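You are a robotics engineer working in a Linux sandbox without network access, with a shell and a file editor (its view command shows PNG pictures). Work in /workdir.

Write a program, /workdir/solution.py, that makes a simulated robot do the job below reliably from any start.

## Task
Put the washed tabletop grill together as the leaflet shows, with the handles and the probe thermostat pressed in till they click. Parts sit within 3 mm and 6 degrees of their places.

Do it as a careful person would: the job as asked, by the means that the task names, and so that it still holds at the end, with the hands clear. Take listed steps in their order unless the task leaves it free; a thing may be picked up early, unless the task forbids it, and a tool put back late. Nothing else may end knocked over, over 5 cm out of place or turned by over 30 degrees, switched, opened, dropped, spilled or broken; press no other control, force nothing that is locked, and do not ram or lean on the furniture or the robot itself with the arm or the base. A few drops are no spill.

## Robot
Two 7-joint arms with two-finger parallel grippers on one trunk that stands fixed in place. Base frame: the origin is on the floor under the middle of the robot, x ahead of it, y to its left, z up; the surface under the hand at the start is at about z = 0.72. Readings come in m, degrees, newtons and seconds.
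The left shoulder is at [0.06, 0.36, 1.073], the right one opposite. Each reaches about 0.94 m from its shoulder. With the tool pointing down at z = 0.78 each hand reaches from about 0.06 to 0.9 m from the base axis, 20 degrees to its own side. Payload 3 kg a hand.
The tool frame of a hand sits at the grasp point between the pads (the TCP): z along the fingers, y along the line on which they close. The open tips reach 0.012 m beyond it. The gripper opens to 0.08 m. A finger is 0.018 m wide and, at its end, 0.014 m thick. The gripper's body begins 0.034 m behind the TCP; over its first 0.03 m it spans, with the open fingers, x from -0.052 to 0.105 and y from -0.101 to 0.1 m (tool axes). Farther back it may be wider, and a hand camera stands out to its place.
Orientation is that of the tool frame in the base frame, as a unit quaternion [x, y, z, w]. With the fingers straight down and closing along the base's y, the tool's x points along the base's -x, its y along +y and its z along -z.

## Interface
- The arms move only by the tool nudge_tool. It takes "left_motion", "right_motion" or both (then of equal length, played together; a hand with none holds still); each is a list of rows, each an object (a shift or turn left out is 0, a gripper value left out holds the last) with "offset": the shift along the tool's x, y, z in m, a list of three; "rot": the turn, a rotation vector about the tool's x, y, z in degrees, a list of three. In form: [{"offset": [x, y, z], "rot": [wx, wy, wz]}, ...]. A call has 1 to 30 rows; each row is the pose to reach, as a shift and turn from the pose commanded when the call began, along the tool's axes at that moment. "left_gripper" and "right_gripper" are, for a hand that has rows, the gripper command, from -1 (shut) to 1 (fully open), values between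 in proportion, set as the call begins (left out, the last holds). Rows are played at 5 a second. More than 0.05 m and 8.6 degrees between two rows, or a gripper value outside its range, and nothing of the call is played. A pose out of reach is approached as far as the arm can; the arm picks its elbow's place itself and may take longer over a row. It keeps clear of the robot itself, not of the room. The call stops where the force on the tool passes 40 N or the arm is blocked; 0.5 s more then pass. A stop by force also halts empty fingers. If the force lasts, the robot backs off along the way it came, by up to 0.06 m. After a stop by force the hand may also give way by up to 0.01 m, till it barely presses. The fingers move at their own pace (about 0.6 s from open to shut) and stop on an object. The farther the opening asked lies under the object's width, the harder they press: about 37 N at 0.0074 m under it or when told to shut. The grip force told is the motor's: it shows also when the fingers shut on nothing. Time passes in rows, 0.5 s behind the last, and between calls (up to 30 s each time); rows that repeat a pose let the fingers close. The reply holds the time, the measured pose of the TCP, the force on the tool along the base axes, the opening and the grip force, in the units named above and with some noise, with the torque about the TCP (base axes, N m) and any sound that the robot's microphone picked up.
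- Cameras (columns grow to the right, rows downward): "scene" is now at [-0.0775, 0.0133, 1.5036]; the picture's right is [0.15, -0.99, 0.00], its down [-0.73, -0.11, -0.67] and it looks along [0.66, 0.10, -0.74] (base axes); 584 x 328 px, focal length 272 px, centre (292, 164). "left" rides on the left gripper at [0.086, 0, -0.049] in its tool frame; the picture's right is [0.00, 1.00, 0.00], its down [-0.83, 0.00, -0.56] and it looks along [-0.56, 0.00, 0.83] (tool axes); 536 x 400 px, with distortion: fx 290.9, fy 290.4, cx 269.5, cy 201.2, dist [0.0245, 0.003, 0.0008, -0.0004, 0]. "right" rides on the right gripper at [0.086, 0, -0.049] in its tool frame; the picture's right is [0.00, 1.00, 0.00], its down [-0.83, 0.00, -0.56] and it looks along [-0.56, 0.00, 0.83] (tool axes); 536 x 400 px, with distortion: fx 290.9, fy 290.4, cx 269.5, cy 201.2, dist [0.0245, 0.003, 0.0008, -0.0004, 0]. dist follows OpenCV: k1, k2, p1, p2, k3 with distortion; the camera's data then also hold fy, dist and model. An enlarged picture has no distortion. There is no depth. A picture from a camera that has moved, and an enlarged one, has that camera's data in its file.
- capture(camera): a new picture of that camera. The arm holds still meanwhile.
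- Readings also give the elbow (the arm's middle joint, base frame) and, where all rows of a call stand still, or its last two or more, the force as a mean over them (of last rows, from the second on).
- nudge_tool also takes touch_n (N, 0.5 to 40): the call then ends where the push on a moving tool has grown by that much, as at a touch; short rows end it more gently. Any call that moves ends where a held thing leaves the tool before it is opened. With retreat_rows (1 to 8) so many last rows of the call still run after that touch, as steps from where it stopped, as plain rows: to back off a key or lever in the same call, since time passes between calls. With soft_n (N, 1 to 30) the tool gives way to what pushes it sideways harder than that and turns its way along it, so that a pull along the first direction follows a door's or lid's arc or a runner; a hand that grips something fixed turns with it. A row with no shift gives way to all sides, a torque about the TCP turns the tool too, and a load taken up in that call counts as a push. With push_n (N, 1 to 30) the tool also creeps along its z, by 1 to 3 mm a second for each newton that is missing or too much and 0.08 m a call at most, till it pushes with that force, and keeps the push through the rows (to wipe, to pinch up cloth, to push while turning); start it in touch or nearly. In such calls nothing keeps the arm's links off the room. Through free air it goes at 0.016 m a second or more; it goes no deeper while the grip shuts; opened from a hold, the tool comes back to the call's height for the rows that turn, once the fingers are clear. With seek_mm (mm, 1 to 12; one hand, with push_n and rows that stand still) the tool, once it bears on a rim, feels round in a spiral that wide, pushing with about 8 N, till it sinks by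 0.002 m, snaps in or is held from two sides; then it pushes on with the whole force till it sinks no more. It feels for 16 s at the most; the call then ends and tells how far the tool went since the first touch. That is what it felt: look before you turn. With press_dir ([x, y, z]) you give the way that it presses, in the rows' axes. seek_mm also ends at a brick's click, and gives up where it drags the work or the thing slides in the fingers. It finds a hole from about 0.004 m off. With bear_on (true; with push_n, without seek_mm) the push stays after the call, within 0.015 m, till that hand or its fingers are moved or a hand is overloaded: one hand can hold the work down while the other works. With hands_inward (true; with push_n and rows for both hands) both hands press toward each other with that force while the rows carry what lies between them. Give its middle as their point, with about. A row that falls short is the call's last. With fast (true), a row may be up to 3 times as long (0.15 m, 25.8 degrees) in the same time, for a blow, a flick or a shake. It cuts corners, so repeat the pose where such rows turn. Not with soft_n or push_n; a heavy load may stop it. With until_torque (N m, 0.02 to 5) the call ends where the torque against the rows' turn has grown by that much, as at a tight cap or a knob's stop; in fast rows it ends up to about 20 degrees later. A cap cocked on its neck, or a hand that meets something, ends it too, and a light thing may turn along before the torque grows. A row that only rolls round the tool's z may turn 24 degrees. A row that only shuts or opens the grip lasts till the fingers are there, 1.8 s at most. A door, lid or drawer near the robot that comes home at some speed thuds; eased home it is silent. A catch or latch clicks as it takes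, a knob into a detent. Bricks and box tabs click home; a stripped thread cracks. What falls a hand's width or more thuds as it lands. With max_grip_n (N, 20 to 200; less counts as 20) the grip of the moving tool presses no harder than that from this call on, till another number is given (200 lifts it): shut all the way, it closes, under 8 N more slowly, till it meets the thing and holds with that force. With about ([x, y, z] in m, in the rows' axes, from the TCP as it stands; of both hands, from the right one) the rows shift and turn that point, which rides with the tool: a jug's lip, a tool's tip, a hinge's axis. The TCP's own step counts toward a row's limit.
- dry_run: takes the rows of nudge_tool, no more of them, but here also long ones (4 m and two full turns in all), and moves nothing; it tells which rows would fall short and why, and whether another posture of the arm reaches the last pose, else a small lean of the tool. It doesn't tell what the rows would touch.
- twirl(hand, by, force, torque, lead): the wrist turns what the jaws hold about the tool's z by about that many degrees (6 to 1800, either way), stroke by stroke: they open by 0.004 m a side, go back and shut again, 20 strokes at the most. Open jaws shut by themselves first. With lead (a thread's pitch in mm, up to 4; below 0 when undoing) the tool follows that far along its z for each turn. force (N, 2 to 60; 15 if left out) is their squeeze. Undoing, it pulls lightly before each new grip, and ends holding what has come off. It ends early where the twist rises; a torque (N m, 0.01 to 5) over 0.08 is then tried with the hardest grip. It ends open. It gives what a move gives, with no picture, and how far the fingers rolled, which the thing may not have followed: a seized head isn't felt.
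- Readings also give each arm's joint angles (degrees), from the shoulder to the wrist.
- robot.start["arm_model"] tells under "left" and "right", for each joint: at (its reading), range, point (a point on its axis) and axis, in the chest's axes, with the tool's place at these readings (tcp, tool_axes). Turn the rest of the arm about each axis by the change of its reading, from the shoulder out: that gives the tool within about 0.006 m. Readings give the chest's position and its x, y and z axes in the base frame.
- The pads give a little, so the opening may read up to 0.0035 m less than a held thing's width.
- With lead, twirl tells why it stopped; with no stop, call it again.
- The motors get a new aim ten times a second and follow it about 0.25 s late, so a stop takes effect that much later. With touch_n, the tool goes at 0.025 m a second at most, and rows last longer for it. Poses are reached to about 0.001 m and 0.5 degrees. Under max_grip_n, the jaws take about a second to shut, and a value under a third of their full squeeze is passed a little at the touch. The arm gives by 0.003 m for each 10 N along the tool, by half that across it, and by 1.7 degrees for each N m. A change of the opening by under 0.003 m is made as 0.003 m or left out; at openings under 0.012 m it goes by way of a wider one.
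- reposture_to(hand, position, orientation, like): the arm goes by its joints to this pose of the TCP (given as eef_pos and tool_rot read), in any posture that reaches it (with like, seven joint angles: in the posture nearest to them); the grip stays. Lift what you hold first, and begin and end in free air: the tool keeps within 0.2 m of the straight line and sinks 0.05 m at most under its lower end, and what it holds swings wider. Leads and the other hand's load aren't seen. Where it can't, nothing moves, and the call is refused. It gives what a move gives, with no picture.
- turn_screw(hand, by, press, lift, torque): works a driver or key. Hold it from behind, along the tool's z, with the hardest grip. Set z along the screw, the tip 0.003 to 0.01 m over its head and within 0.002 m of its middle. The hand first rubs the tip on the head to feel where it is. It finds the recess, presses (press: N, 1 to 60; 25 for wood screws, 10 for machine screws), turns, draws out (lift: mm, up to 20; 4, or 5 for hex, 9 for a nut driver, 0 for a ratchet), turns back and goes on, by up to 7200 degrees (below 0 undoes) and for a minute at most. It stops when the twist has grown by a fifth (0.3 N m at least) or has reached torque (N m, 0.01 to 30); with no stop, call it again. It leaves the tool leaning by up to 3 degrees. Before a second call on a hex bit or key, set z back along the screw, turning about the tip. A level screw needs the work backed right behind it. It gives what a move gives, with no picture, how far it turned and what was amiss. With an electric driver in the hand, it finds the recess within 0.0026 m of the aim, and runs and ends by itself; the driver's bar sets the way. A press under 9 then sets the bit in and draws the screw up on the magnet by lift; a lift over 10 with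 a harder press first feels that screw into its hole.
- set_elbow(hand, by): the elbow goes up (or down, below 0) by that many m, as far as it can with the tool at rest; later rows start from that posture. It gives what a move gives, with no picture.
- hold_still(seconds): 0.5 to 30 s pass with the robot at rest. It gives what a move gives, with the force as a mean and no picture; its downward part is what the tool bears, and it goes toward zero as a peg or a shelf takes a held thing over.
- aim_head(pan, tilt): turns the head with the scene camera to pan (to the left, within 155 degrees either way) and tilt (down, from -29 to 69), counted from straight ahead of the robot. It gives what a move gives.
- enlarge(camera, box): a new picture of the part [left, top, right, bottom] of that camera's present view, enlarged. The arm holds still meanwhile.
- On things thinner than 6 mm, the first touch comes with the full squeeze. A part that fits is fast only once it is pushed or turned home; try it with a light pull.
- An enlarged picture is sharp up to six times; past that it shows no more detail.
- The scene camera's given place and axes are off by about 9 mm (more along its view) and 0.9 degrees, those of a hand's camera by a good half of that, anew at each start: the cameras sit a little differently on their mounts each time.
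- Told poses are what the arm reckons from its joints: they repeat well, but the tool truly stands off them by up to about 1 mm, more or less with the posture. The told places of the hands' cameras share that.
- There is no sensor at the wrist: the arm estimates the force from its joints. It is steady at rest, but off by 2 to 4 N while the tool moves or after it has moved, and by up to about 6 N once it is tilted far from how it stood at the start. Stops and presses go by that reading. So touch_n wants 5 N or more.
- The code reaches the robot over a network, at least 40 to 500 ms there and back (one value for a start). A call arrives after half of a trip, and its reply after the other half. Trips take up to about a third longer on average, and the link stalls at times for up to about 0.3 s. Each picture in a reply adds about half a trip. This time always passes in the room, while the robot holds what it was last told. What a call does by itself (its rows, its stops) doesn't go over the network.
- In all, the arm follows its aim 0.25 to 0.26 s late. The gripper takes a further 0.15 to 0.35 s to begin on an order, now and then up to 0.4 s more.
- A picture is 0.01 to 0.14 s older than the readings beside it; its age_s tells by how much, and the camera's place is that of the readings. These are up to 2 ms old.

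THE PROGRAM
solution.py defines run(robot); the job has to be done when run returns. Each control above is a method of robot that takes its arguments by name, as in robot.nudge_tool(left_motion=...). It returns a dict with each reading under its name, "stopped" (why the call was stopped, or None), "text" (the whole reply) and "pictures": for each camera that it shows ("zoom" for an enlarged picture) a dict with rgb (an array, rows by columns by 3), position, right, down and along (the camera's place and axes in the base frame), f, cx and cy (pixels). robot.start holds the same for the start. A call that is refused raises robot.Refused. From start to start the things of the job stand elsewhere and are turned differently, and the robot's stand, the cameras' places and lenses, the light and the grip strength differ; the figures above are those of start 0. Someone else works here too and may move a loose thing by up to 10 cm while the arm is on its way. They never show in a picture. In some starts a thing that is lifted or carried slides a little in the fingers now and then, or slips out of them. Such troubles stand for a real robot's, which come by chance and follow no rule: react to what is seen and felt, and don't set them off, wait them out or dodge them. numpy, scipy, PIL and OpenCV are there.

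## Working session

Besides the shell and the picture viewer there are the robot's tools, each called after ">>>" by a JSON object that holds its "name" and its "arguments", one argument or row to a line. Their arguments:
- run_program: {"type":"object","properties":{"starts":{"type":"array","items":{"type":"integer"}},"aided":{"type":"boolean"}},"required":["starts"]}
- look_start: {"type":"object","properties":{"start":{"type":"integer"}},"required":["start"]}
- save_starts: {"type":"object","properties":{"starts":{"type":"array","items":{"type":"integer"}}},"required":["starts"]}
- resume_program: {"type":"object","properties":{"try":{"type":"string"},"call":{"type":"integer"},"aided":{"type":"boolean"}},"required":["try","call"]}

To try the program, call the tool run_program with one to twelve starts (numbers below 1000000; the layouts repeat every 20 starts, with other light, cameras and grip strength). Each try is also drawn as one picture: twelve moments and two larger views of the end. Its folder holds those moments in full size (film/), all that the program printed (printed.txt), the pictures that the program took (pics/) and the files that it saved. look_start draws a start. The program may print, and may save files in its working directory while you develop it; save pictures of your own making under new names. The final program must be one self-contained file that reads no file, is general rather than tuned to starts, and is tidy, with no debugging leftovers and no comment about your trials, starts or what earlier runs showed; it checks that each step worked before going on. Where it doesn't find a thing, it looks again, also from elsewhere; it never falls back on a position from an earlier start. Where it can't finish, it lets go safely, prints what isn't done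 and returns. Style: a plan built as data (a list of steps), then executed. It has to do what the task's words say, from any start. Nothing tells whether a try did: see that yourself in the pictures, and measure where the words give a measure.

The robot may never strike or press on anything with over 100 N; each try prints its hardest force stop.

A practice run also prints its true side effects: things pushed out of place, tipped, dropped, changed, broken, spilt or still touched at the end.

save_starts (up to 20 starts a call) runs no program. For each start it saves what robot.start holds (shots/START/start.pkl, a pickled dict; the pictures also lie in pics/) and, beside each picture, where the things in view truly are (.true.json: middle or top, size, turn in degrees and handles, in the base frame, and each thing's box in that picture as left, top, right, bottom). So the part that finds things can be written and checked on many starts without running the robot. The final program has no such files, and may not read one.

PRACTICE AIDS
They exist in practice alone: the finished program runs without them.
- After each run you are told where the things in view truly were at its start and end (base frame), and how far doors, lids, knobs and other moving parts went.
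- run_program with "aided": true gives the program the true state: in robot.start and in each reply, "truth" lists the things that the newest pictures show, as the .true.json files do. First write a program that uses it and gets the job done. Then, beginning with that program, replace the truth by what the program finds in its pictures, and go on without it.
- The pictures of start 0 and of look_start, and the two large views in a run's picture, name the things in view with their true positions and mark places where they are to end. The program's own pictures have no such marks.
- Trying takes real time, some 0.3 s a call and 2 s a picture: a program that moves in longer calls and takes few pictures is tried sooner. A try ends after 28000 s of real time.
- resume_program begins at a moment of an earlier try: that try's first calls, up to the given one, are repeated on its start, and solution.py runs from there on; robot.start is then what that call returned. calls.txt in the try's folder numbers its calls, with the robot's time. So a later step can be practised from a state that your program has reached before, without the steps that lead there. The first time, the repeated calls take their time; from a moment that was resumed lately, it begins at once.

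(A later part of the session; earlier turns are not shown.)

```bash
        return (all(np.linalg.norm(middle - part.middle) > 12 * MM for part in self.parts if part.kind is kind)
                and has_tone(kind, pose, views, self.bodies()) and self.room([(kind.shape, mm(z=3) @ pose)]) > -4 * MM)

    def candidates(self, kind, views, levels):
        """Fits of a kind's shape to the likeliest places in the views, on tops at the levels; the best first."""
        shape, fits = kind.shape, []
        for view, rest, level in itertools.product(views, kind.rests, levels):
            rest = shift(*-apply(rest, shape.middle)[:2]) @ rest
            sweep = 360 / sum((rest @ twin @ inv(rest))[2, 2] > 0.99 for twin in kind.twins)
            centre = view.ground(view.centre, self.table[2, 3] + level * MM)[0]
            radius = 0.4 * np.linalg.norm(view.pose[:3, 3] - centre) * view.size[0] / view.focal
            poses = (pose for pose in search(view, shape, rest, centre, radius, kind.grid, sweep, 80)
                     if self.plausible(kind, pose, views))
            for pose in itertools.islice(poses, 3 + 2 * kind.count):
                about = upright_at(shape, pose)
                for start in [pose, pose @ about @ turn(z=180) @ inv(about)][:1 + (sweep > 180)]:
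                    doubt = spread(2, 2, 3, 2.5, 2.5, 2, upright_at(shape, start))
                    fits.append(fit(shape, start, views, doubt, self.bodies()))
        for found in fits:
            found.score -= 0.05 * len(self.misses_at(Part(kind, found.pose)))
        return sorted(fits, key=lambda found: -found.score)


E
cat > src/h_planning.py <<'E'
# ------------------------------------------------------------------------------------------------------- planning

@dataclass
class Move:
    """One pick and place. The twins are the turns of the part under which the hold is meant at either end."""
    arm: Arm
    hold: Hold
    pick_twin: np.ndarray
    slack: float
    place: Place
    place_twin: np.ndarray


BACK_OFF = mm(z=-55)
FLOOR = Shape()
FLOOR.block((-200, 200), (-200, 200), (-20, 0))


def ways_to_hold(bench, arms, part, pose, clear, slacks):
    """For each arm and hold that can be at a part with this pose: the cost, the twin and the slack that do best."""
    floor = FLOOR, shift(*pose[:2, 3], apply(pose, part.kind.shape.frame)[:, 2].min())
    found = {}
    for arm, hold in itertools.product(arms, part.kind.holds):
        choices = []
        for twin, slack in itertools.product(part.kind.twins, slacks):
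            tool = pose @ twin @ hold.pose @ turn(x=slack)
            if tool[2, 2] < -0.55 and abs((pose @ twin @ hold.pose)[2, 1]) < 0.4:
                choices.append((arm.strain(tool) + (slack / 4) ** 2 / 2, tool, twin, slack))
        for cost, tool, twin, slack in sorted(choices, key=lambda choice: choice[0]):
            if cost >= found.get((arm, hold), [np.inf])[0]:
                break
            fingers = finger_shape(hold.opening)
            hands = [(shape, at) for shape in (fingers, PALM) for at in (tool, tool @ mm(z=-15), tool @ mm(z=-30))]
            room = min(bench.room(hands, part, 5 * MM), room_between([(fingers, tool)], [floor]) + 2 * MM) / MM
            if room > 0.3:
                cost += (5 - room) * 0.6 + arm.strain(tool @ BACK_OFF) / 2 + arm.strain(mm(*clear) @ tool) / 2
                if cost < found.get((arm, hold), [np.inf])[0]:
                    found[arm, hold] = cost, twin, slack
    return found


def stops_for(bench, part):
    """Free places where a part may be set down for another hold or for the other arm."""
    kind, stops = part.kind, []
    if kind is HANDLE:
        stops = [Place(mm(0, y, 38), drop=4, guided=7) for y in (153, -153)]
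    elif kind is SIDE_GUARD:
        stops = [Place(mm(5, y, 44), (0, 0, 30), guided=14) for y in (129, -129)]
    elif kind not in (BACK_GUARD, CHUTE):
        spots = [(-153, -110, 0), (-153, 0, 0), (-153, 110, 0), (-40, 340, 6)]
        for spot, yaw, rest in itertools.product(spots, turns(0, 90, 180, 270), kind.rests):
            pose = mm(*spot) @ yaw @ shift(*-apply(rest, kind.shape.middle)[:2]) @ rest
            stops.append(Place(inv(bench.housing) @ bench.table @ pose))
    bodies = [[(kind.shape, mm(z=stop.clear[2] * (kind in (HANDLE, SIDE_GUARD)) + 3) @ bench.housing @ stop.pose)]
              for stop in stops]
    return [stop for stop, body in zip(stops, bodies) if bench.room(body, part) > 0]


def plan_moves(bench, arms, part, seat, stops):
    """The cheapest moves that bring a part to its seat, if need be by way of one or two stops, and their cost."""
    @functools.cache
    def placing(place):
        return ways_to_hold(bench, arms, part, mm(z=place.drop) @ bench.housing @ place.pose, place.clear, [0])

    def cheapest(sources, place):
        options = [(np.inf, [])]
        for cost, moves, picking in sources:
            for (arm, hold), (pick_cost, pick_twin, slack) in picking.items():
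                if (arm, hold) in placing(place):
                    place_cost, place_twin, _ = placing(place)[arm, hold]
                    options.append((cost + 4 + hold.cost + pick_cost + place_cost,
                                    moves + [Move(arm, hold, pick_twin, slack, place, place_twin)]))
        return min(options, key=lambda option: option[0])

    misses = bench.misses_at(part)
    picking = ways_to_hold(bench, arms, part, part.pose, (0, 0, 40), part.kind.slack)
    sources = [(0, [], {way: (cost + 6 * misses.count(way), *rest) for way, (cost, *rest) in picking.items()})]
    best = cheapest(sources, seat)
    for enough in (20, 45):
        if best[0] > enough:
            sources = [(*cheapest(sources, stop), placing(stop)) for stop in stops]
            best = min(best, cheapest(sources, seat), key=lambda option: option[0])
    return best


E
cat > src/i_job.py <<'E'
# --------------------------------------------------------------------------------------------------- getting about

class Pilot:
    """Moves the two arms about over the table."""

    def __init__(self, robot):
        self.robot = robot
        self.arms = Arm(robot, "right"), Arm(robot, "left")
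        self.bench = None

    def travel(self, arm, pose, gap=None):
        """Takes a hand up, across at a height at which it clears everything, and down to a pose."""
        if pose is not arm.home:
            self.park(but=arm)
        speed = arm.load.kind.speed if arm.load else 1.0
        for height in min(arm.pose[2, 3], pose[2, 3]) + np.arange(0, 0.3, 0.015):
            path = arm.route(pose, height)
            if self.is_clear(arm, path, gap):
                break
        for leg in (path[:1], path[1:], [pose]):
            distance, angle = apart(arm.pose, leg[-1])
            if distance > 3 * MM or angle > 1:
                arm.move(*leg, speed=speed, gap=gap if len(leg) > 1 else None)
            if len(leg) > 1:
                arm.raise_elbow()
        if gap is not None and abs(arm.opening - gap) > 3:
            arm.set_gap(gap)

    def is_clear(self, arm, path, gap):
        if self.bench is None:
            return True
        others = self.bench.bodies(arm.load) + [(SURROUNDINGS, self.bench.table @ mm(z=35))]
        for a, b in zip(path, path[1:]):
            step = as_step(inv(a) @ b)
            for share in np.linspace(0, 1, int(np.linalg.norm(step) / 0.03) + 2):
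                if room_between(arm.bodies(a @ as_pose(step * share), gap), others, 12 * MM) < 12 * MM:
                    return False
        return True

    def park(self, but=None):
        for arm in self.arms:
            if arm is not but and apart(arm.pose, arm.home)[0] > 0.03:
                self.travel(arm, arm.home, OPEN)


# -------------------------------------------------------------------------------------------------------- looking

RIGHT_HAND_KINDS = [CUP, THERMOSTAT, ELEMENT, WARMER, HANDLE, CHUTE, INSULATOR]
AREAS = [((0.0, 0.38), 0.36, [PLATE, REFLECTOR]),           # middle, viewing distance, and the kinds likely there
         ((0.16, 0.0), 0.24, [BACK_GUARD, SIDE_GUARD]),
         ((0.0, -0.24), 0.32, RIGHT_HAND_KINDS),
         ((0.0, -0.46), 0.34, RIGHT_HAND_KINDS)]
ANGLES = [(0, 22), (75, 22), (-75, 22), (40, 35), (-40, 35), (0, 42)]       # bearings and slants to look from


class Scout(Pilot):
    """Finds the housing and the parts."""

    def __init__(self, robot):
        super().__init__(robot)
        self.head = Camera(robot, "scene", np.eye(4))

    def look(self, arm, target, bearing, slant, distance, points=None):
        """A hand camera's picture of a target, or None where that viewpoint is awkward."""
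        pose = arm.viewpoint(target, bearing, slant, distance)
        if arm.strain(pose) > 5 or self.bench.room(arm.bodies(pose, OPEN)) < 0.02:
            return None
        self.travel(arm, pose, OPEN)
        return arm.picture(points)

    def inspect(self, centre, distance, points=None, first=0):
        """Two views of a spot from different sides, by whichever arm can take them."""
        views = []
        for arm in sorted(self.arms, key=lambda arm: np.linalg.norm(arm.points[0] - centre)):
            for bearing, slant in ANGLES[first:] + ANGLES[:first]:
                if len(views) < 2:
                    views += filter(None, [self.look(arm, centre, -bearing * arm.side, slant, distance, points)])
        return views

    def overview(self, points=None):
        view = self.head.picture(np.eye(4), points)
        view.blockers = [body for arm in self.arms for body in (arm.limbs(), *arm.bodies(arm.pose)[:2])]
        return view

    def sight_housing(self, view, near, radius, grid, sweep, others=()):
        poses = search(view, HOUSING, turn(z=heading(near)), near[:3, 3], radius, grid, sweep, keep=4)
        fits = [fit(HOUSING, pose, [view], spread(2 * grid, 2 * grid, 3, 0.6, 0.6, 1), others) for pose in poses]
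        return max(fits, key=lambda found: found.score, default=Fit(near, 0, 0))

    def find_housing(self):
        """The red housing's rough pose, from the head camera."""
        for pan, tilt in ((None, None), (0, 48), (25, 45), (-25, 45)):
            if pan is not None:
                self.head.place = View(self.robot.aim_head(pan=pan, tilt=tilt)["pictures"]["scene"]).told
            view = self.overview()
            red, green, blue = np.moveaxis(view.smooth, 2, 0)
            mask = ((red > 1.8 * green) & (red > 1.8 * blue) & (red > 40)).astype(np.uint8)
            _, _, stats, centres = cv2.connectedComponentsWithStats(cv2.dilate(mask, np.ones((3, 3))))
            for blob in np.argsort(-stats[1:, cv2.CC_STAT_AREA])[:3] + 1:
                centre = view.ground(centres[blob], TABLE_HEIGHT + 0.04)[0]
                close = self.overview(around(centre, 0.2))
                found = self.sight_housing(close, shift(*centre[:2], TABLE_HEIGHT), 0.07, 2.5, 90)
                if found.score > 0.5:
                    return shift(*found.pose[:2, 3], TABLE_HEIGHT) @ turn(z=heading(found.pose))
        raise Trouble("the housing is not to be seen")

    def calibrate_hand(self, arm, housing, doubt):
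        """Finds how a hand's camera truly sits; returns the housing's pose as it shows then."""
        centre = apply(housing, (0, 0, 0.05))
        ahead = np.degrees(np.arctan2(*(centre - arm.points[0])[1::-1]))
        views, sightings, pad_view = [], [], None
        for bearing, slant in ((0, 15), (50, 30), (-60, 34), (-120, 34), (-180, 25), (0, 45), (25, 42), (-25, 42)):
            view = len(views) < 4 and self.look(arm, centre, ahead + bearing * arm.side, slant, 0.3, around(centre, 0.17))
            if not view:
                continue
            if pad_view is None:
                pad_view = arm.picture()
                pad_view.blockers = []
                if sight_pads(pad_view) < 0.5:
                    pad_view, arm.camera.mount[:] = None, np.eye(4)
            found = self.sight_housing(view, housing, 0.05, 1.5, 8)
            if found.score > 0.5:
                views.append(view)
                sightings.append(found.pose)
        if pad_view is None or not views:
            raise Trouble("the %s camera cannot be calibrated" % arm.name)
        housing, arm.camera.focal_scale, _ = calibrate(pad_view, HOUSING, housing, doubt, views, sightings)
        return housing

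    def get_bearings(self):
        """Finds the housing, and by it how the three cameras truly sit."""
        self.park()
        housing, doubt = self.find_housing(), spread(20, 20, 3, 0.1, 0.1, 5)
        self.bench = Bench(housing)
        for arm in sorted(self.arms, key=lambda arm: np.linalg.norm(arm.points[0] - housing[:3, 3])):
            housing, doubt = self.calibrate_hand(arm, housing, doubt), spread(1, 1, 1, 0.1, 0.1, 0.15)
        self.bench = Bench(housing)
        self.park()
        view = self.overview(around(apply(housing, HOUSING.middle), 0.17))
        found = self.sight_housing(view, housing, 0.05, 1.5, 8)
        found = fit(HOUSING, found.pose, [view], spread(6, 6, 6, 1, 1, 1))
        self.head.mount[:] = inv(view.told) @ housing @ inv(found.pose) @ view.pose

    def examine(self, kind, pose, but=None):
        """A closer look from two sides at a place where a part seems to be."""
        shape = kind.shape
        middle, size = apply(pose, shape.middle), np.linalg.norm(np.ptp(shape.bounds, axis=0))
        views = self.inspect(middle, max(0.19, size), np.vstack([apply(pose, shape.frame), around(middle, 0.05)]))
        if not views:
            return Fit(pose, 0, 0)
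        return fit(shape, pose, views, spread(2.5, 2.5, 3, 3, 3, 3, upright_at(shape, pose)), self.bench.bodies(but))

    def recognise(self, kind, views, levels=(4,), doubtful=0):
        """Adds the missing parts of a kind that show in the views; so many doubtful places get a closer look."""
        bench, tried = self.bench, []
        for found in bench.candidates(kind, views, levels) if bench.missing(kind) else []:
            middle = apply(found.pose, kind.shape.middle)
            if not bench.missing(kind) or found.score < 0.45:
                break
            if any(np.linalg.norm(middle - other) < 8 * MM for other in tried):
                continue
            if not bench.plausible(kind, found.pose, views):
                continue
            if found.score < 0.74:
                if len(tried) >= doubtful:
                    break
                tried.append(middle)
                found = self.examine(kind, found.pose)
                found.score -= 0.05 * len(bench.misses_at(Part(kind, found.pose)))
            if found.score > 0.66:
                bench.parts.append(Part(kind, found.pose))

    def survey(self, kinds):
        """Looks over the areas where parts of these kinds are likely to be."""
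        seen = []
        for (x, y), distance, likely in AREAS:
            wanted = [kind for kind in likely if kind in kinds and self.bench.missing(kind)]
            if wanted:
                views = self.inspect(apply(self.bench.table, (x, y, 0.01)), distance)
                seen += [(kind, views) for kind in wanted]
                for kind in wanted:
                    self.recognise(kind, views)
        for kind, views in seen:
            self.recognise(kind, views, doubtful=2)

    def scan(self, kind, spot, distance, first=0):
        """Looks for parts of a kind round a spot of the table, and on the housing if that is near."""
        bench = self.bench
        near = np.all(np.abs(apply(inv(bench.housing), spot)[:2]) < (0.16, 0.22))
        covered = any(part.kind is PLATE and part.seated for part in bench.parts)
        levels = (4,) if not near else (4, 67) if covered else (4, 40, 60)
        views = self.inspect(np.r_[spot[:2], bench.table[2, 3] + 0.01 + 0.03 * near], distance, first=first)
        self.recognise(kind, views, levels, doubtful=2)

    def find(self, kind):
        """Sees to it that a loose part of the kind is known: looks where one was lost, and then ever more widely."""
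        bench = self.bench
        for part in [part for part in bench.lost if part.kind is kind]:
            bench.lost.remove(part)
            self.scan(kind, part.middle, 0.3)
        if not bench.loose(kind):
            self.survey([kind])
        last = [spot for other, spot, _, _ in bench.misses if other is kind][-1:] + [bench.housing[:3, 3]]
        spots = [apply(bench.table, (x, y, 0)) for x in (-0.11, 0.11) for y in np.arange(-0.5, 0.55, 0.2)]
        for spot in sorted(spots, key=lambda spot: np.linalg.norm(spot - last[0])):
            if not bench.loose(kind):
                self.scan(kind, spot, 0.27, first=1)
        if not bench.loose(kind):
            raise Trouble("no %s is to be found" % kind.name)

    def follow_housing(self):
        """A view from the head; by it, the housing and what is seated in it are followed if they have moved."""
        bench = self.bench
        view = self.overview(apply(bench.housing, around((-0.02, 0, 0.06), 0.19)))
        others = bench.bodies()[1:]
        found = fit(HOUSING, bench.housing, [view], spread(1.5, 1.5, 0.1, 0.02, 0.02, 0.5), others)
        if found.score < 0.55 and found.count > 150:
            found = max(found, self.sight_housing(view, bench.housing, 0.12, 2.0, 60, others), key=lambda f: f.score)
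        if found.score >= 0.55 and found.count > 150:
            for part in bench.parts:
                if part.seated:
                    part.pose = found.pose @ inv(bench.housing) @ part.pose
            bench.housing = found.pose
        return view

    def close_view(self, arm, part, place, mend):
        """A hand camera's picture of a part at a place.

        mend is the small shift that makes the hand's told pose agree with the housing. It is improved by what shows
        of the housing, applied to the view, and returned with it.
        """
        bench, shape = self.bench, part.kind.shape
        points = np.vstack([apply(pose, shape.frame) for pose in (part.pose, bench.housing @ place.pose)])
        view = arm.picture(np.vstack([points, around(points.mean(0), 0.06)]))
        doubt = spread(0.8, 0.8, 0.6, 0.1, 0.1, 0.1, inv(bench.housing) @ arm.pose)
        found = fit(HOUSING, inv(mend) @ bench.housing, [view], doubt, bench.bodies()[1:])
        if found.score > 0.6:
            mend = bench.housing @ inv(found.pose)
        view.told, view.tool = mend @ view.told, mend @ view.tool
        return view, mend


# ------------------------------------------------------------------------------------------------------- handling

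def best_fit(shape, pose, views, doubt, wider, others):
    """A fit within the doubt, or within so many times that where this is clearly better."""
    near = fit(shape, pose, views, doubt, others)
    if near.score > 0.85:
        return near
    far = fit(shape, pose, views, doubt * wider, others)
    return far if far.score > near.score + 0.07 else near


class Job(Scout):
    """Carries out the steps of the plan."""

    def take(self, part, move):
        bench, arm, hold, shape = self.bench, move.arm, move.hold, part.kind.shape
        part.pose = part.pose @ move.pick_twin
        tool = part.pose @ hold.pose @ turn(x=move.slack)
        self.travel(arm, tool @ BACK_OFF, hold.opening)
        bench.misses.append((part.kind, part.middle, arm, hold))
        view = arm.picture(np.vstack([apply(part.pose, shape.frame), around(tool[:3, 3], 0.04)]))
        doubt = spread(1.5, 1.5, 1, 1, 1, 1.5, upright_at(shape, part.pose))
        found = best_fit(shape, part.pose, [view], doubt, (3, 3, 1, 1, 1, 3), bench.bodies(part))
        if found.score < 0.55:
            raise Lost(part, "is not where it was")
        part.pose = found.pose
        tool = part.pose @ hold.pose @ turn(x=move.slack)
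        arm.settle(tool @ mm(z=-32))
        touched = arm.feel(tool @ mm(z=-8), 7, stride=4) or arm.feel(tool @ mm(z=part.kind.reach_down), 5)
        if (inv(tool) @ arm.pose)[2, 3] < -3.5 * MM:
            raise Lost(part, "is not free to be grasped")
        if touched:
            arm.move(arm.pose @ mm(z=-1), speed=0.1)
        arm.set_gap(0)
        if not hold.width - 3.6 < arm.opening < hold.width + 3 + abs(move.slack) / 4:
            raise Lost(part, "did not come between the fingers as it should")
        bench.misses.pop()
        arm.load, arm.grip, part.seated = part, inv(hold.pose), False
        self.origin = part.pose, self.way_out(part.place) if part.place else mm(z=30)
        if arm.feel(self.origin[1] @ arm.pose, 14, stride=4):
            bench.misses.append((part.kind, part.middle, arm, hold))
            arm.load = None
            raise Lost(part, "is stuck")

    def way_out(self, place):
        return shift(*self.bench.housing[:3, :3] @ place.clear * MM)

    def line_up(self, part, move, mend):
        """Brings the held part exactly before its place; returns the tool's pose at which it will be in there."""
        bench, arm, place = self.bench, move.arm, move.place
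        for _ in range(4):
            overview = self.follow_housing()
            view, mend[:] = self.close_view(arm, part, place, mend)
            doubt = spread(1.2, 0.7, 1.5, 0.7, 1.2, 0.5, inv(arm.grip))
            found = best_fit(part.kind.shape, view.tool @ arm.grip, [view, overview], doubt, (4, 2, 4, 3, 7, 3),
                             bench.bodies(part))
            if found.score < 0.5:
                raise Trouble("the %s cannot be made out in the fingers" % part.kind.name)
            arm.grip = inv(view.tool) @ found.pose
            goal = mm(z=place.drop) @ inv(mend) @ bench.housing @ place.pose @ move.place_twin @ inv(arm.grip)
            before = self.way_out(place) @ goal
            distance, angle = apart(arm.pose, before)
            if np.isinf(arm.strain(goal)) and arm.solve(goal) is None:
                raise Trouble("the %s has turned too far in the fingers" % part.kind.name)
            if distance > 10 * MM:
                arm.move(mm(z=(arm.pose[2, 3] - before[2, 3]) / MM) @ before, speed=0.3)
            arm.settle(before)
            if distance < 4 * MM and angle < 2.5:
                break
        if place.clear[2] == 0:
            goal = self.level_with_table(arm, place, goal)
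        return goal

    def level_with_table(self, arm, place, goal):
        """Sets the height at which a part goes in from the front by touching the table with it."""
        height = place.pose[2, 3] + place.drop * MM
        if arm.feel(shift(z=-height - 4 * MM) @ arm.pose, 5):
            goal = shift(z=np.clip(arm.pose[2, 3] + height - goal[2, 3], -4 * MM, 4 * MM)) @ goal
        arm.settle(self.way_out(place) @ goal)
        return goal

    def insert(self, arm, place, goal):
        """Feels the held part into its place; returns whether it has got so far that the hand may let go."""
        inward = -unit(self.way_out(place)[:3, 3])

        def short():
            return (goal[:3, 3] - arm.pose[:3, 3]) @ inward / MM

        arm.clicked = False
        hangs = place.drop and place.clear[2]
        arm.feel(shift(*inward * (0 if hangs else 6 * MM)) @ goal, 8, stride=2)
        if short() > 3 and not (hangs and short() < place.guided):
            arm.seek(inward, 8)
        if short() > place.guided:
            return False
        for force in (16, 25, 34) if place.clicks else ():
            if not arm.clicked:
                arm.feel(shift(*inward * 22 * MM) @ goal, force, stride=1.2)
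        if place.clicks and not arm.clicked:
            return bool(arm.feel(shift(*inward * -8 * MM) @ arm.pose, 6)) and short() < 3
        return True

    def put(self, part, move):
        arm, place, mend = move.arm, move.place, np.eye(4)
        tool = self.bench.housing @ place.pose @ move.place_twin @ inv(arm.grip)
        self.travel(arm, mm(z=place.drop + 22) @ self.way_out(place) @ tool)
        for _ in range(3):
            goal = self.line_up(part, move, mend)
            if self.insert(arm, place, goal):
                self.let_go(arm)
                part.pose, part.place = self.bench.housing @ place.pose @ move.place_twin, place
                return self.verify(arm, part, mend)
            arm.feel(self.way_out(place) @ goal, 14, stride=4)
        raise Trouble("the %s does not go into its place" % part.kind.name)

    def let_go(self, arm):
        arm.load = None
        if arm.squeezes:
            arm.set_gap(arm.opening + 9)
        arm.move(arm.pose @ BACK_OFF, speed=0.4)

    def verify(self, arm, part, mend):
        """Measures a part that has just been put down; returns whether it sits in its place."""
        shape, overview = part.kind.shape, self.follow_housing()
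        view, _ = self.close_view(arm, part, part.place, mend)
        doubt = spread(1.5, 1.5, 2, 1.5, 1.5, 1, upright_at(shape, part.pose))
        found = best_fit(shape, part.pose, [view, overview], doubt, 3, self.bench.bodies(part))
        if found.score < 0.55 or not self.is_at(part, found.pose):
            found = max(self.examine(part.kind, part.pose, part), self.examine(part.kind, found.pose, part),
                        key=lambda found: found.score)
        if found.score < 0.55:
            raise Lost(part, "has not stayed in its place")
        sits, part.pose = self.is_at(part, found.pose), found.pose
        return sits

    def is_at(self, part, pose):
        """Whether a measured pose agrees with the one that a part has in its place."""
        shape = part.kind.shape
        outward = unit(self.way_out(part.place)[:3, 3])
        proud = (apply(pose, shape.frame) - apply(part.pose, shape.frame)) @ outward
        aside = np.linalg.norm(apply(pose, shape.middle) - part.middle)
        return proud.max() < 4.5 * MM and aside < 4 * MM and apart(pose, part.pose)[1] < 6

    def recover(self, arm, trouble):
        """Frees a hand after a trouble. What it still holds goes back to where it was taken from."""
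        part = arm.load
        try:
            if part:
                pose, way_out = self.origin
                self.travel(arm, mm(z=10) @ way_out @ pose @ inv(arm.grip))
                arm.feel(way_out @ pose @ inv(arm.grip), 6, stride=3)
                arm.feel(mm(z=-5) @ pose @ inv(arm.grip), 6, stride=2)
        except Trouble:
            if arm.load:
                arm.feel(mm(z=-200) @ arm.pose, 6, stride=3)
        self.bench.lose(part or trouble.part) if part or isinstance(trouble, Lost) else None
        self.let_go(arm)

    def choose(self, kind, seat):
        """The part that is to go to a seat, and the first of the moves that bring it there."""
        bench = self.bench
        self.find(kind)
        loose = bench.loose(kind)
        inside = [part for part in loose if np.all(np.abs(apply(inv(bench.housing), part.middle)[:2]) < (0.1, 0.16))]
        for parts, with_stops in itertools.product((inside, loose), (False, True)):
            plans = [(*plan_moves(bench, self.arms, part, seat, stops_for(bench, part) if with_stops else []), part)
                     for part in parts]
            cost, moves, part = min(plans, key=lambda plan: plan[0], default=(np.inf, [], None))
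            if cost < (np.inf if with_stops else 20):
                return part, moves[0]
        bench.misses.append((kind, loose[0].middle, None, None))
        raise Lost(loose[0], "cannot be brought to its place by either hand")

    def carry_out(self, kind, seat):
        """Brings a part of the kind to its seat, whatever comes between, or raises the last trouble."""
        last = Trouble("the %s does not sit in its place" % kind.name)
        for _ in range(10):
            arm = None
            try:
                part, move = self.choose(kind, seat)
                arm = move.arm
                self.take(part, move)
                part.seated = self.put(part, move) and move.place is seat
                if part.seated:
                    return
            except Trouble as trouble:
                last = trouble
                if arm:
                    self.recover(arm, trouble)
                elif isinstance(trouble, Lost):
                    self.bench.lose(trouble.part)
                else:
                    break
        raise last


E
cat > src/j_plan.py <<'E'
# ----------------------------------------------------------------------------------------------------------- plan

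PLAN = [
    (CHUTE, Place(mm(-89, 0, 38), (0, 0, 22), drop=10, guided=8)),
    (REFLECTOR, Place(mm(0, 0, 38.2), (0, 0, 32))),
    *[(INSULATOR, Place(mm(x, y, 39.7), (0, 0, 19), drop=9.3)) for x in (55, -55) for y in (95, -95)],
    (ELEMENT, Place(mm(0, -74, 39.7), (0, 0, 30))),
    (PLATE, Place(mm(0, 0, 56.5), (0, 0, 22))),
    *[(HANDLE, Place(mm(0, y, 38), (0, 0, 22), guided=11, clicks=True)) for y in (153, -153)],
    *[(SIDE_GUARD, Place(mm(5, y, 44), (0, 0, 28), guided=14)) for y in (129, -129)],
    (BACK_GUARD, Place(mm(89.5, 0, 44) @ turn(z=90), (0, 0, 28), guided=14)),
    (WARMER, Place(mm(43, 0, 96), (0, 0, 28))),
    (THERMOSTAT, Place(mm(-104, -88, 10), (-45, 0, 0), guided=25, clicks=True)),
    (CUP, Place(mm(-72.3, 0, 10), (-87, 0, 0), drop=2)),
]


def run(robot):
    job = Job(robot)
    job.get_bearings()
    job.survey([kind for kind, _ in PLAN])
    for kind, seat in PLAN:
        job.carry_out(kind, seat)
    job.park()

E
sed -i 's/^OPEN = 80.0/OPEN = 80.0             # the widest opening of a hand, mm\nTABLE_HEIGHT = 0.72/' src/a_head.py
cat > exp/plan1.py <<'E'
from dev import *
from exp.truth import truth
import time
class Rb: pass
def bench_of(n):
    rb=Rb(); rb.start=pickle.load(open(f'shots/{n}/start.pkl','rb')); job=Job(rb); T=truth(n)
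    h=[t for t in T if t['name']=='grill housing'][0]['centre']; B=job.bench=Bench(shift(h[0],h[1],.72))
    for k in {p[0].name:p[0] for p in PLAN}.values():
        for t in T:
            if t['name']!=k.name: continue
            r=k.rests[1] if k is INSULATOR and t['centre'][2]<.73 else np.eye(4)
            p=shift(*t['centre'])@turn(z=t['yaw']+(0 if 'guard' in k.name or r is not None and r[2,2]<.5 else 90))@r@shift(*-k.shape.middle)
            if k is PLATE: p[2,3]=.726
            if k is HANDLE: p[2,3]=.727
            if r[2,2]<.5: p=mm(z=1)@p
            B.parts.append(Part(k,p))
        if k is THERMOSTAT and B.missing(k): B.parts.append(Part(k,B.housing@mm(-95,-235,6)))
    job.find=lambda k:None
    return job
def step(job,kind,seat):
    B=job.bench; s=[]
    for _ in range(5):
        try: part,m=job.choose(kind,seat)
        except Trouble: s.append('FAIL'); part=sorted(B.loose(kind),key=lambda p:p.pose[0,3])[0]; break
        tool=part.pose@m.pick_twin@m.hold.pose@turn(x=m.slack); t2=mm(z=m.place.drop)@B.housing@m.place.pose@m.place_twin@m.hold.pose
        c=max(m.arm.strain(tool),m.arm.strain(t2))
        s.append('%s%d%s%s'%(m.arm.name[0],kind.holds.index(m.hold),'s%d'%m.slack if m.slack else '','(%.0f)'%c if c>3 else ''))
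        part.pose=B.housing@m.place.pose@m.place_twin
        if m.place is seat: break
    part.pose=B.housing@seat.pose; part.seated=True
    return '+'.join(s)
def one(n):
    job=bench_of(n); s='%2d'%n; t0=time.time()
    for kind,seat in PLAN: s+=' %s:%s'%(kind.name.split()[-1][:3],step(job,kind,seat) if job.bench.loose(kind) else 'none')
    return s+' %.0fs'%(time.time()-t0)
if __name__=='__main__':
    from multiprocessing import Pool
    for r in Pool(2).imap(one,eval(sys.argv[1])): print(r)
def why(n,k):
    job=bench_of(n); B=job.bench
    for kind,seat in PLAN[:k]: step(job,kind,seat)
    kind,seat=PLAN[k]; explain(job,sorted(B.loose(kind),key=lambda p:p.pose[0,3])[0],seat)
def explain(job,part,seat):
    B=job.bench; kind=part.kind
    print('==',kind.name,(part.pose[:3,3]-B.housing[:3,3])*1000,heading(part.pose))
    for nm,pose,slacks in(('pick',part.pose,kind.slack),('place',mm(z=seat.drop)@B.housing@seat.pose,[0])):
        for arm in job.arms:
            s=''
            for i,h in enumerate(kind.holds):
                o=[(arm.strain(pose@t@h.pose@turn(x=sl))+abs(sl)/4,pose@t@h.pose@turn(x=sl)) for t in kind.twins for sl in slacks if (pose@t@h.pose)[2,2]<-.55]
                if not o: continue
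                c,tool=min(o,key=lambda x:x[0])
                names=[('hous',(HOUSING,B.housing)),('surr',(SURROUNDINGS,B.table))]+[(p.kind.name[-5:],p.body) for p in B.parts if p is not part]
                r=min((room_between([(sh,tool)],[b])*1000,hn+'/'+nm2) for nm2,b in names for hn,sh in(('f',finger_shape(h.opening)),('p',PALM)))
                s+=' %d:%.0f,%.0f%s'%(i,c,r[0],r[1] if r[0]<2 else '')
                if np.isinf(c) and len(kind.holds)<4: s+=str(arm.solve(tool))
            print('  ',nm,arm.name[0],s)
E
time OMP_NUM_THREADS=1 ./py exp/plan1.py "range(20)"
```

```text
 0 chu:r0 ref:l3 ins:l0 ins:l0 ins:l1 ins:r0 ele:r0 pla:l0 han:l0 han:r0 gua:l0s-4 gua:l0s-4 gua:l0 war:l14 the:r2 cup:r3(4) 39s
 1 chu:r0 ref:l3 ins:l0 ins:l0 ins:l1 ins:r1 ele:r0 pla:l0 han:l0 han:r0 gua:l0s-4 gua:l0s-4 gua:l0 war:r2 the:r2 cup:r0 43s
 2 chu:l0 ref:l3 ins:l0 ins:l0 ins:l1 ins:FAIL ele:FAIL pla:l0 han:l0 han:r0 gua:l0s-4 gua:l0s-4 gua:l0s-8 war:l8 the:r2 cup:r3(4) 54s
 3 chu:r1 ref:l3 ins:l0 ins:r0 ins:l1 ins:r1 ele:r0 pla:l0 han:l0 han:r0 gua:l0s-4 gua:l0s-4 gua:l2s-4 war:r2 the:l2 cup:r2 39s
 4 chu:r3 ref:l3 ins:l0 ins:l0 ins:r2 ins:FAIL ele:r0 pla:l0 han:l2 han:r0 gua:l0s-4 gua:l0s-4 gua:l0s-4 war:r2 the:l3(5) cup:r2 70s
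 5 chu:r3 ref:l4 ins:l0 ins:l0 ins:l1 ins:r1 ele:r0 pla:l0 han:r1 han:r1 gua:r5s4 gua:l0s-4 gua:l0 war:r1 the:l3 cup:r2(4) 46s
 6 chu:r1 ref:l3 ins:l0 ins:l0 ins:l1 ins:FAIL ele:r0 pla:l0 han:l1 han:l0 gua:l1 gua:l0s-4 gua:l0s-4 war:r2 the:r2(3) cup:r0 61s
 7 chu:l1 ref:l3 ins:l0 ins:l0 ins:r0 ins:l1 ele:r0 pla:l0 han:l2 han:l0 gua:l0s-4 gua:l0s-4 gua:l0s-4 war:r2 the:l3(6)+r3 cup:FAIL 48s
 8 chu:r0 ref:l4 ins:l0 ins:l0 ins:l1 ins:FAIL ele:r0(3) pla:l0 han:l1 han:r0 gua:l1 gua:l0s-4 gua:l0 war:l0 the:r2 cup:r0(7) 61s
 9 chu:r1 ref:l3 ins:l0 ins:l0 ins:l1 ins:r1 ele:r0 pla:l0 han:l1 han:l0 gua:l1 gua:l0s-4 gua:l0 war:r2 the:r2(3) cup:FAIL 42s
10 chu:r0 ref:l3 ins:l0 ins:l0 ins:l1 ins:r0 ele:r0 pla:l0 han:l2 han:r0 gua:l10s-4 gua:l10s-8 gua:l2s-12 war:r4 the:r2 cup:r0 36s
11 chu:r0 ref:l3 ins:l2 ins:r0 ins:r1 ins:r0 ele:r0 pla:l0 han:r0+l0 han:r0 gua:l10s-8 gua:FAIL gua:l2s-16(4) war:r2 the:l2 cup:l3 38s
12 chu:r0 ref:l3 ins:l0 ins:l0 ins:l1 ins:FAIL ele:r0 pla:l0 han:l2 han:r0 gua:l0s-4 gua:l0s-4 gua:l0s-4 war:r0 the:l2 cup:l2+r1 71s
13 chu:r1 ref:l4 ins:l1 ins:r1 ins:l1 ins:r1 ele:r0 pla:FAIL han:l1 han:l0 gua:l1 gua:l0 gua:l0 war:r2 the:r3(4) cup:FAIL 44s
14 chu:r1 ref:l3 ins:l0 ins:r0 ins:l1 ins:r1 ele:r0 pla:l0 han:l2 han:r0 gua:l10s-4 gua:l10s-8 gua:l2s-12 war:r2 the:l2 cup:l3 34s
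15 chu:r2 ref:l3s-6 ins:l0 ins:l0 ins:l1 ins:r0 ele:FAIL pla:l0 han:l0 han:r0 gua:l0s-4 gua:l0s-4 gua:l0s-4 war:r24s-6(7) the:r2 cup:r3(4) 39s
16 chu:r0 ref:l3 ins:l0 ins:l0 ins:l1 ins:r0 ele:r0 pla:l0 han:l2 han:r0 gua:l0s-4 gua:l10s-4 gua:l2s-8 war:r4 the:r2 cup:r0 39s
17 chu:r1 ref:l4 ins:l1 ins:r1 ins:l1 ins:l1 ele:r0 pla:l0 han:l1 han:l0 gua:l1 gua:l0s-4 gua:l0s-4 war:l0 the:r3(4) cup:r0 49s
18 chu:r3 ref:l3 ins:l0 ins:l0 ins:r2 ins:none ele:r0 pla:l0 han:r0 han:r1 gua:r5s4 gua:l0s-4 gua:l0 war:r1 the:l2 cup:l0(6) 35s
19 chu:r0 ref:l3 ins:l2 ins:r0 ins:r0 ins:r1 ele:r0 pla:l0 han:r0+l0 han:r0 gua:l10s-8 gua:l12s-4(5) gua:l3s12(3) war:r0 the:l2 cup:r0 36s
real	7m54.674s
user	15m19.519s
sys	0m0.342s
```

```bash
cd /workdir; ls; wc -l src/*.py exp/*.py; cat mk; cat py
```

```text
dev.py
exp
mk
mont.py
pics
py
rect.py
runs
shots
solution.py
src
start0
tmp
   111 src/a_head.py
   141 src/b_shape.py
   204 src/c_parts.py
   268 src/d_vision.py
   261 src/e_arm.py
    84 src/f_kinds.py
   103 src/g_bench.py
    85 src/h_planning.py
   438 src/i_job.py
    25 src/j_plan.py
    54 exp/base0.py
    32 exp/base1.py
    24 exp/cal.py
    18 exp/cal2.py
    10 exp/e1.py
    28 exp/e2.py
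    18 exp/e3.py
    36 exp/e4.py
    25 exp/e5.py
    26 exp/e6.py
    43 exp/find1.py
    34 exp/find2.py
    21 exp/m_f.py
    38 exp/m_h.py
   104 exp/m_p.py
    57 exp/plan1.py
    23 exp/probe.py
    22 exp/rank.py
    22 exp/refit.py
    12 exp/sheet.py
     7 exp/t.py
     9 exp/t1.py
    16 exp/t2.py
    42 exp/t3.py
    24 exp/t4.py
   105 exp/trace.py
     7 exp/truth.py
    18 exp/util.py
  2595 total
#!/bin/bash
# ./mk [extra.py...]  -> traced build;  R=runs/dir:step ./mk -> resume build
cd /workdir; cat src/[a-y]_*.py exp/trace.py "$@" > solution.py
if [ -n "$R" ]; then python3 - <<'P' >> solution.py
import os,pickle,base64,re,sys
d,step=os.environ['R'].split(':'); st=pickle.load(open('%s/state%02d.pkl'%(d,int(step)),'rb')); st['step']=int(step)
st['call']=int(re.search(r'^STEP %s .* call (\d+)'%step,open(d+'/log.txt').read(),re.M).group(1)); print('call',st['call'],file=sys.stderr)
print('RESUME=%r'%base64.b64encode(pickle.dumps(st)).decode())
P
fi
#!/bin/bash
cd /workdir; PYTHONPATH=/workdir:$PYTHONPATH exec python3 "$@"
```

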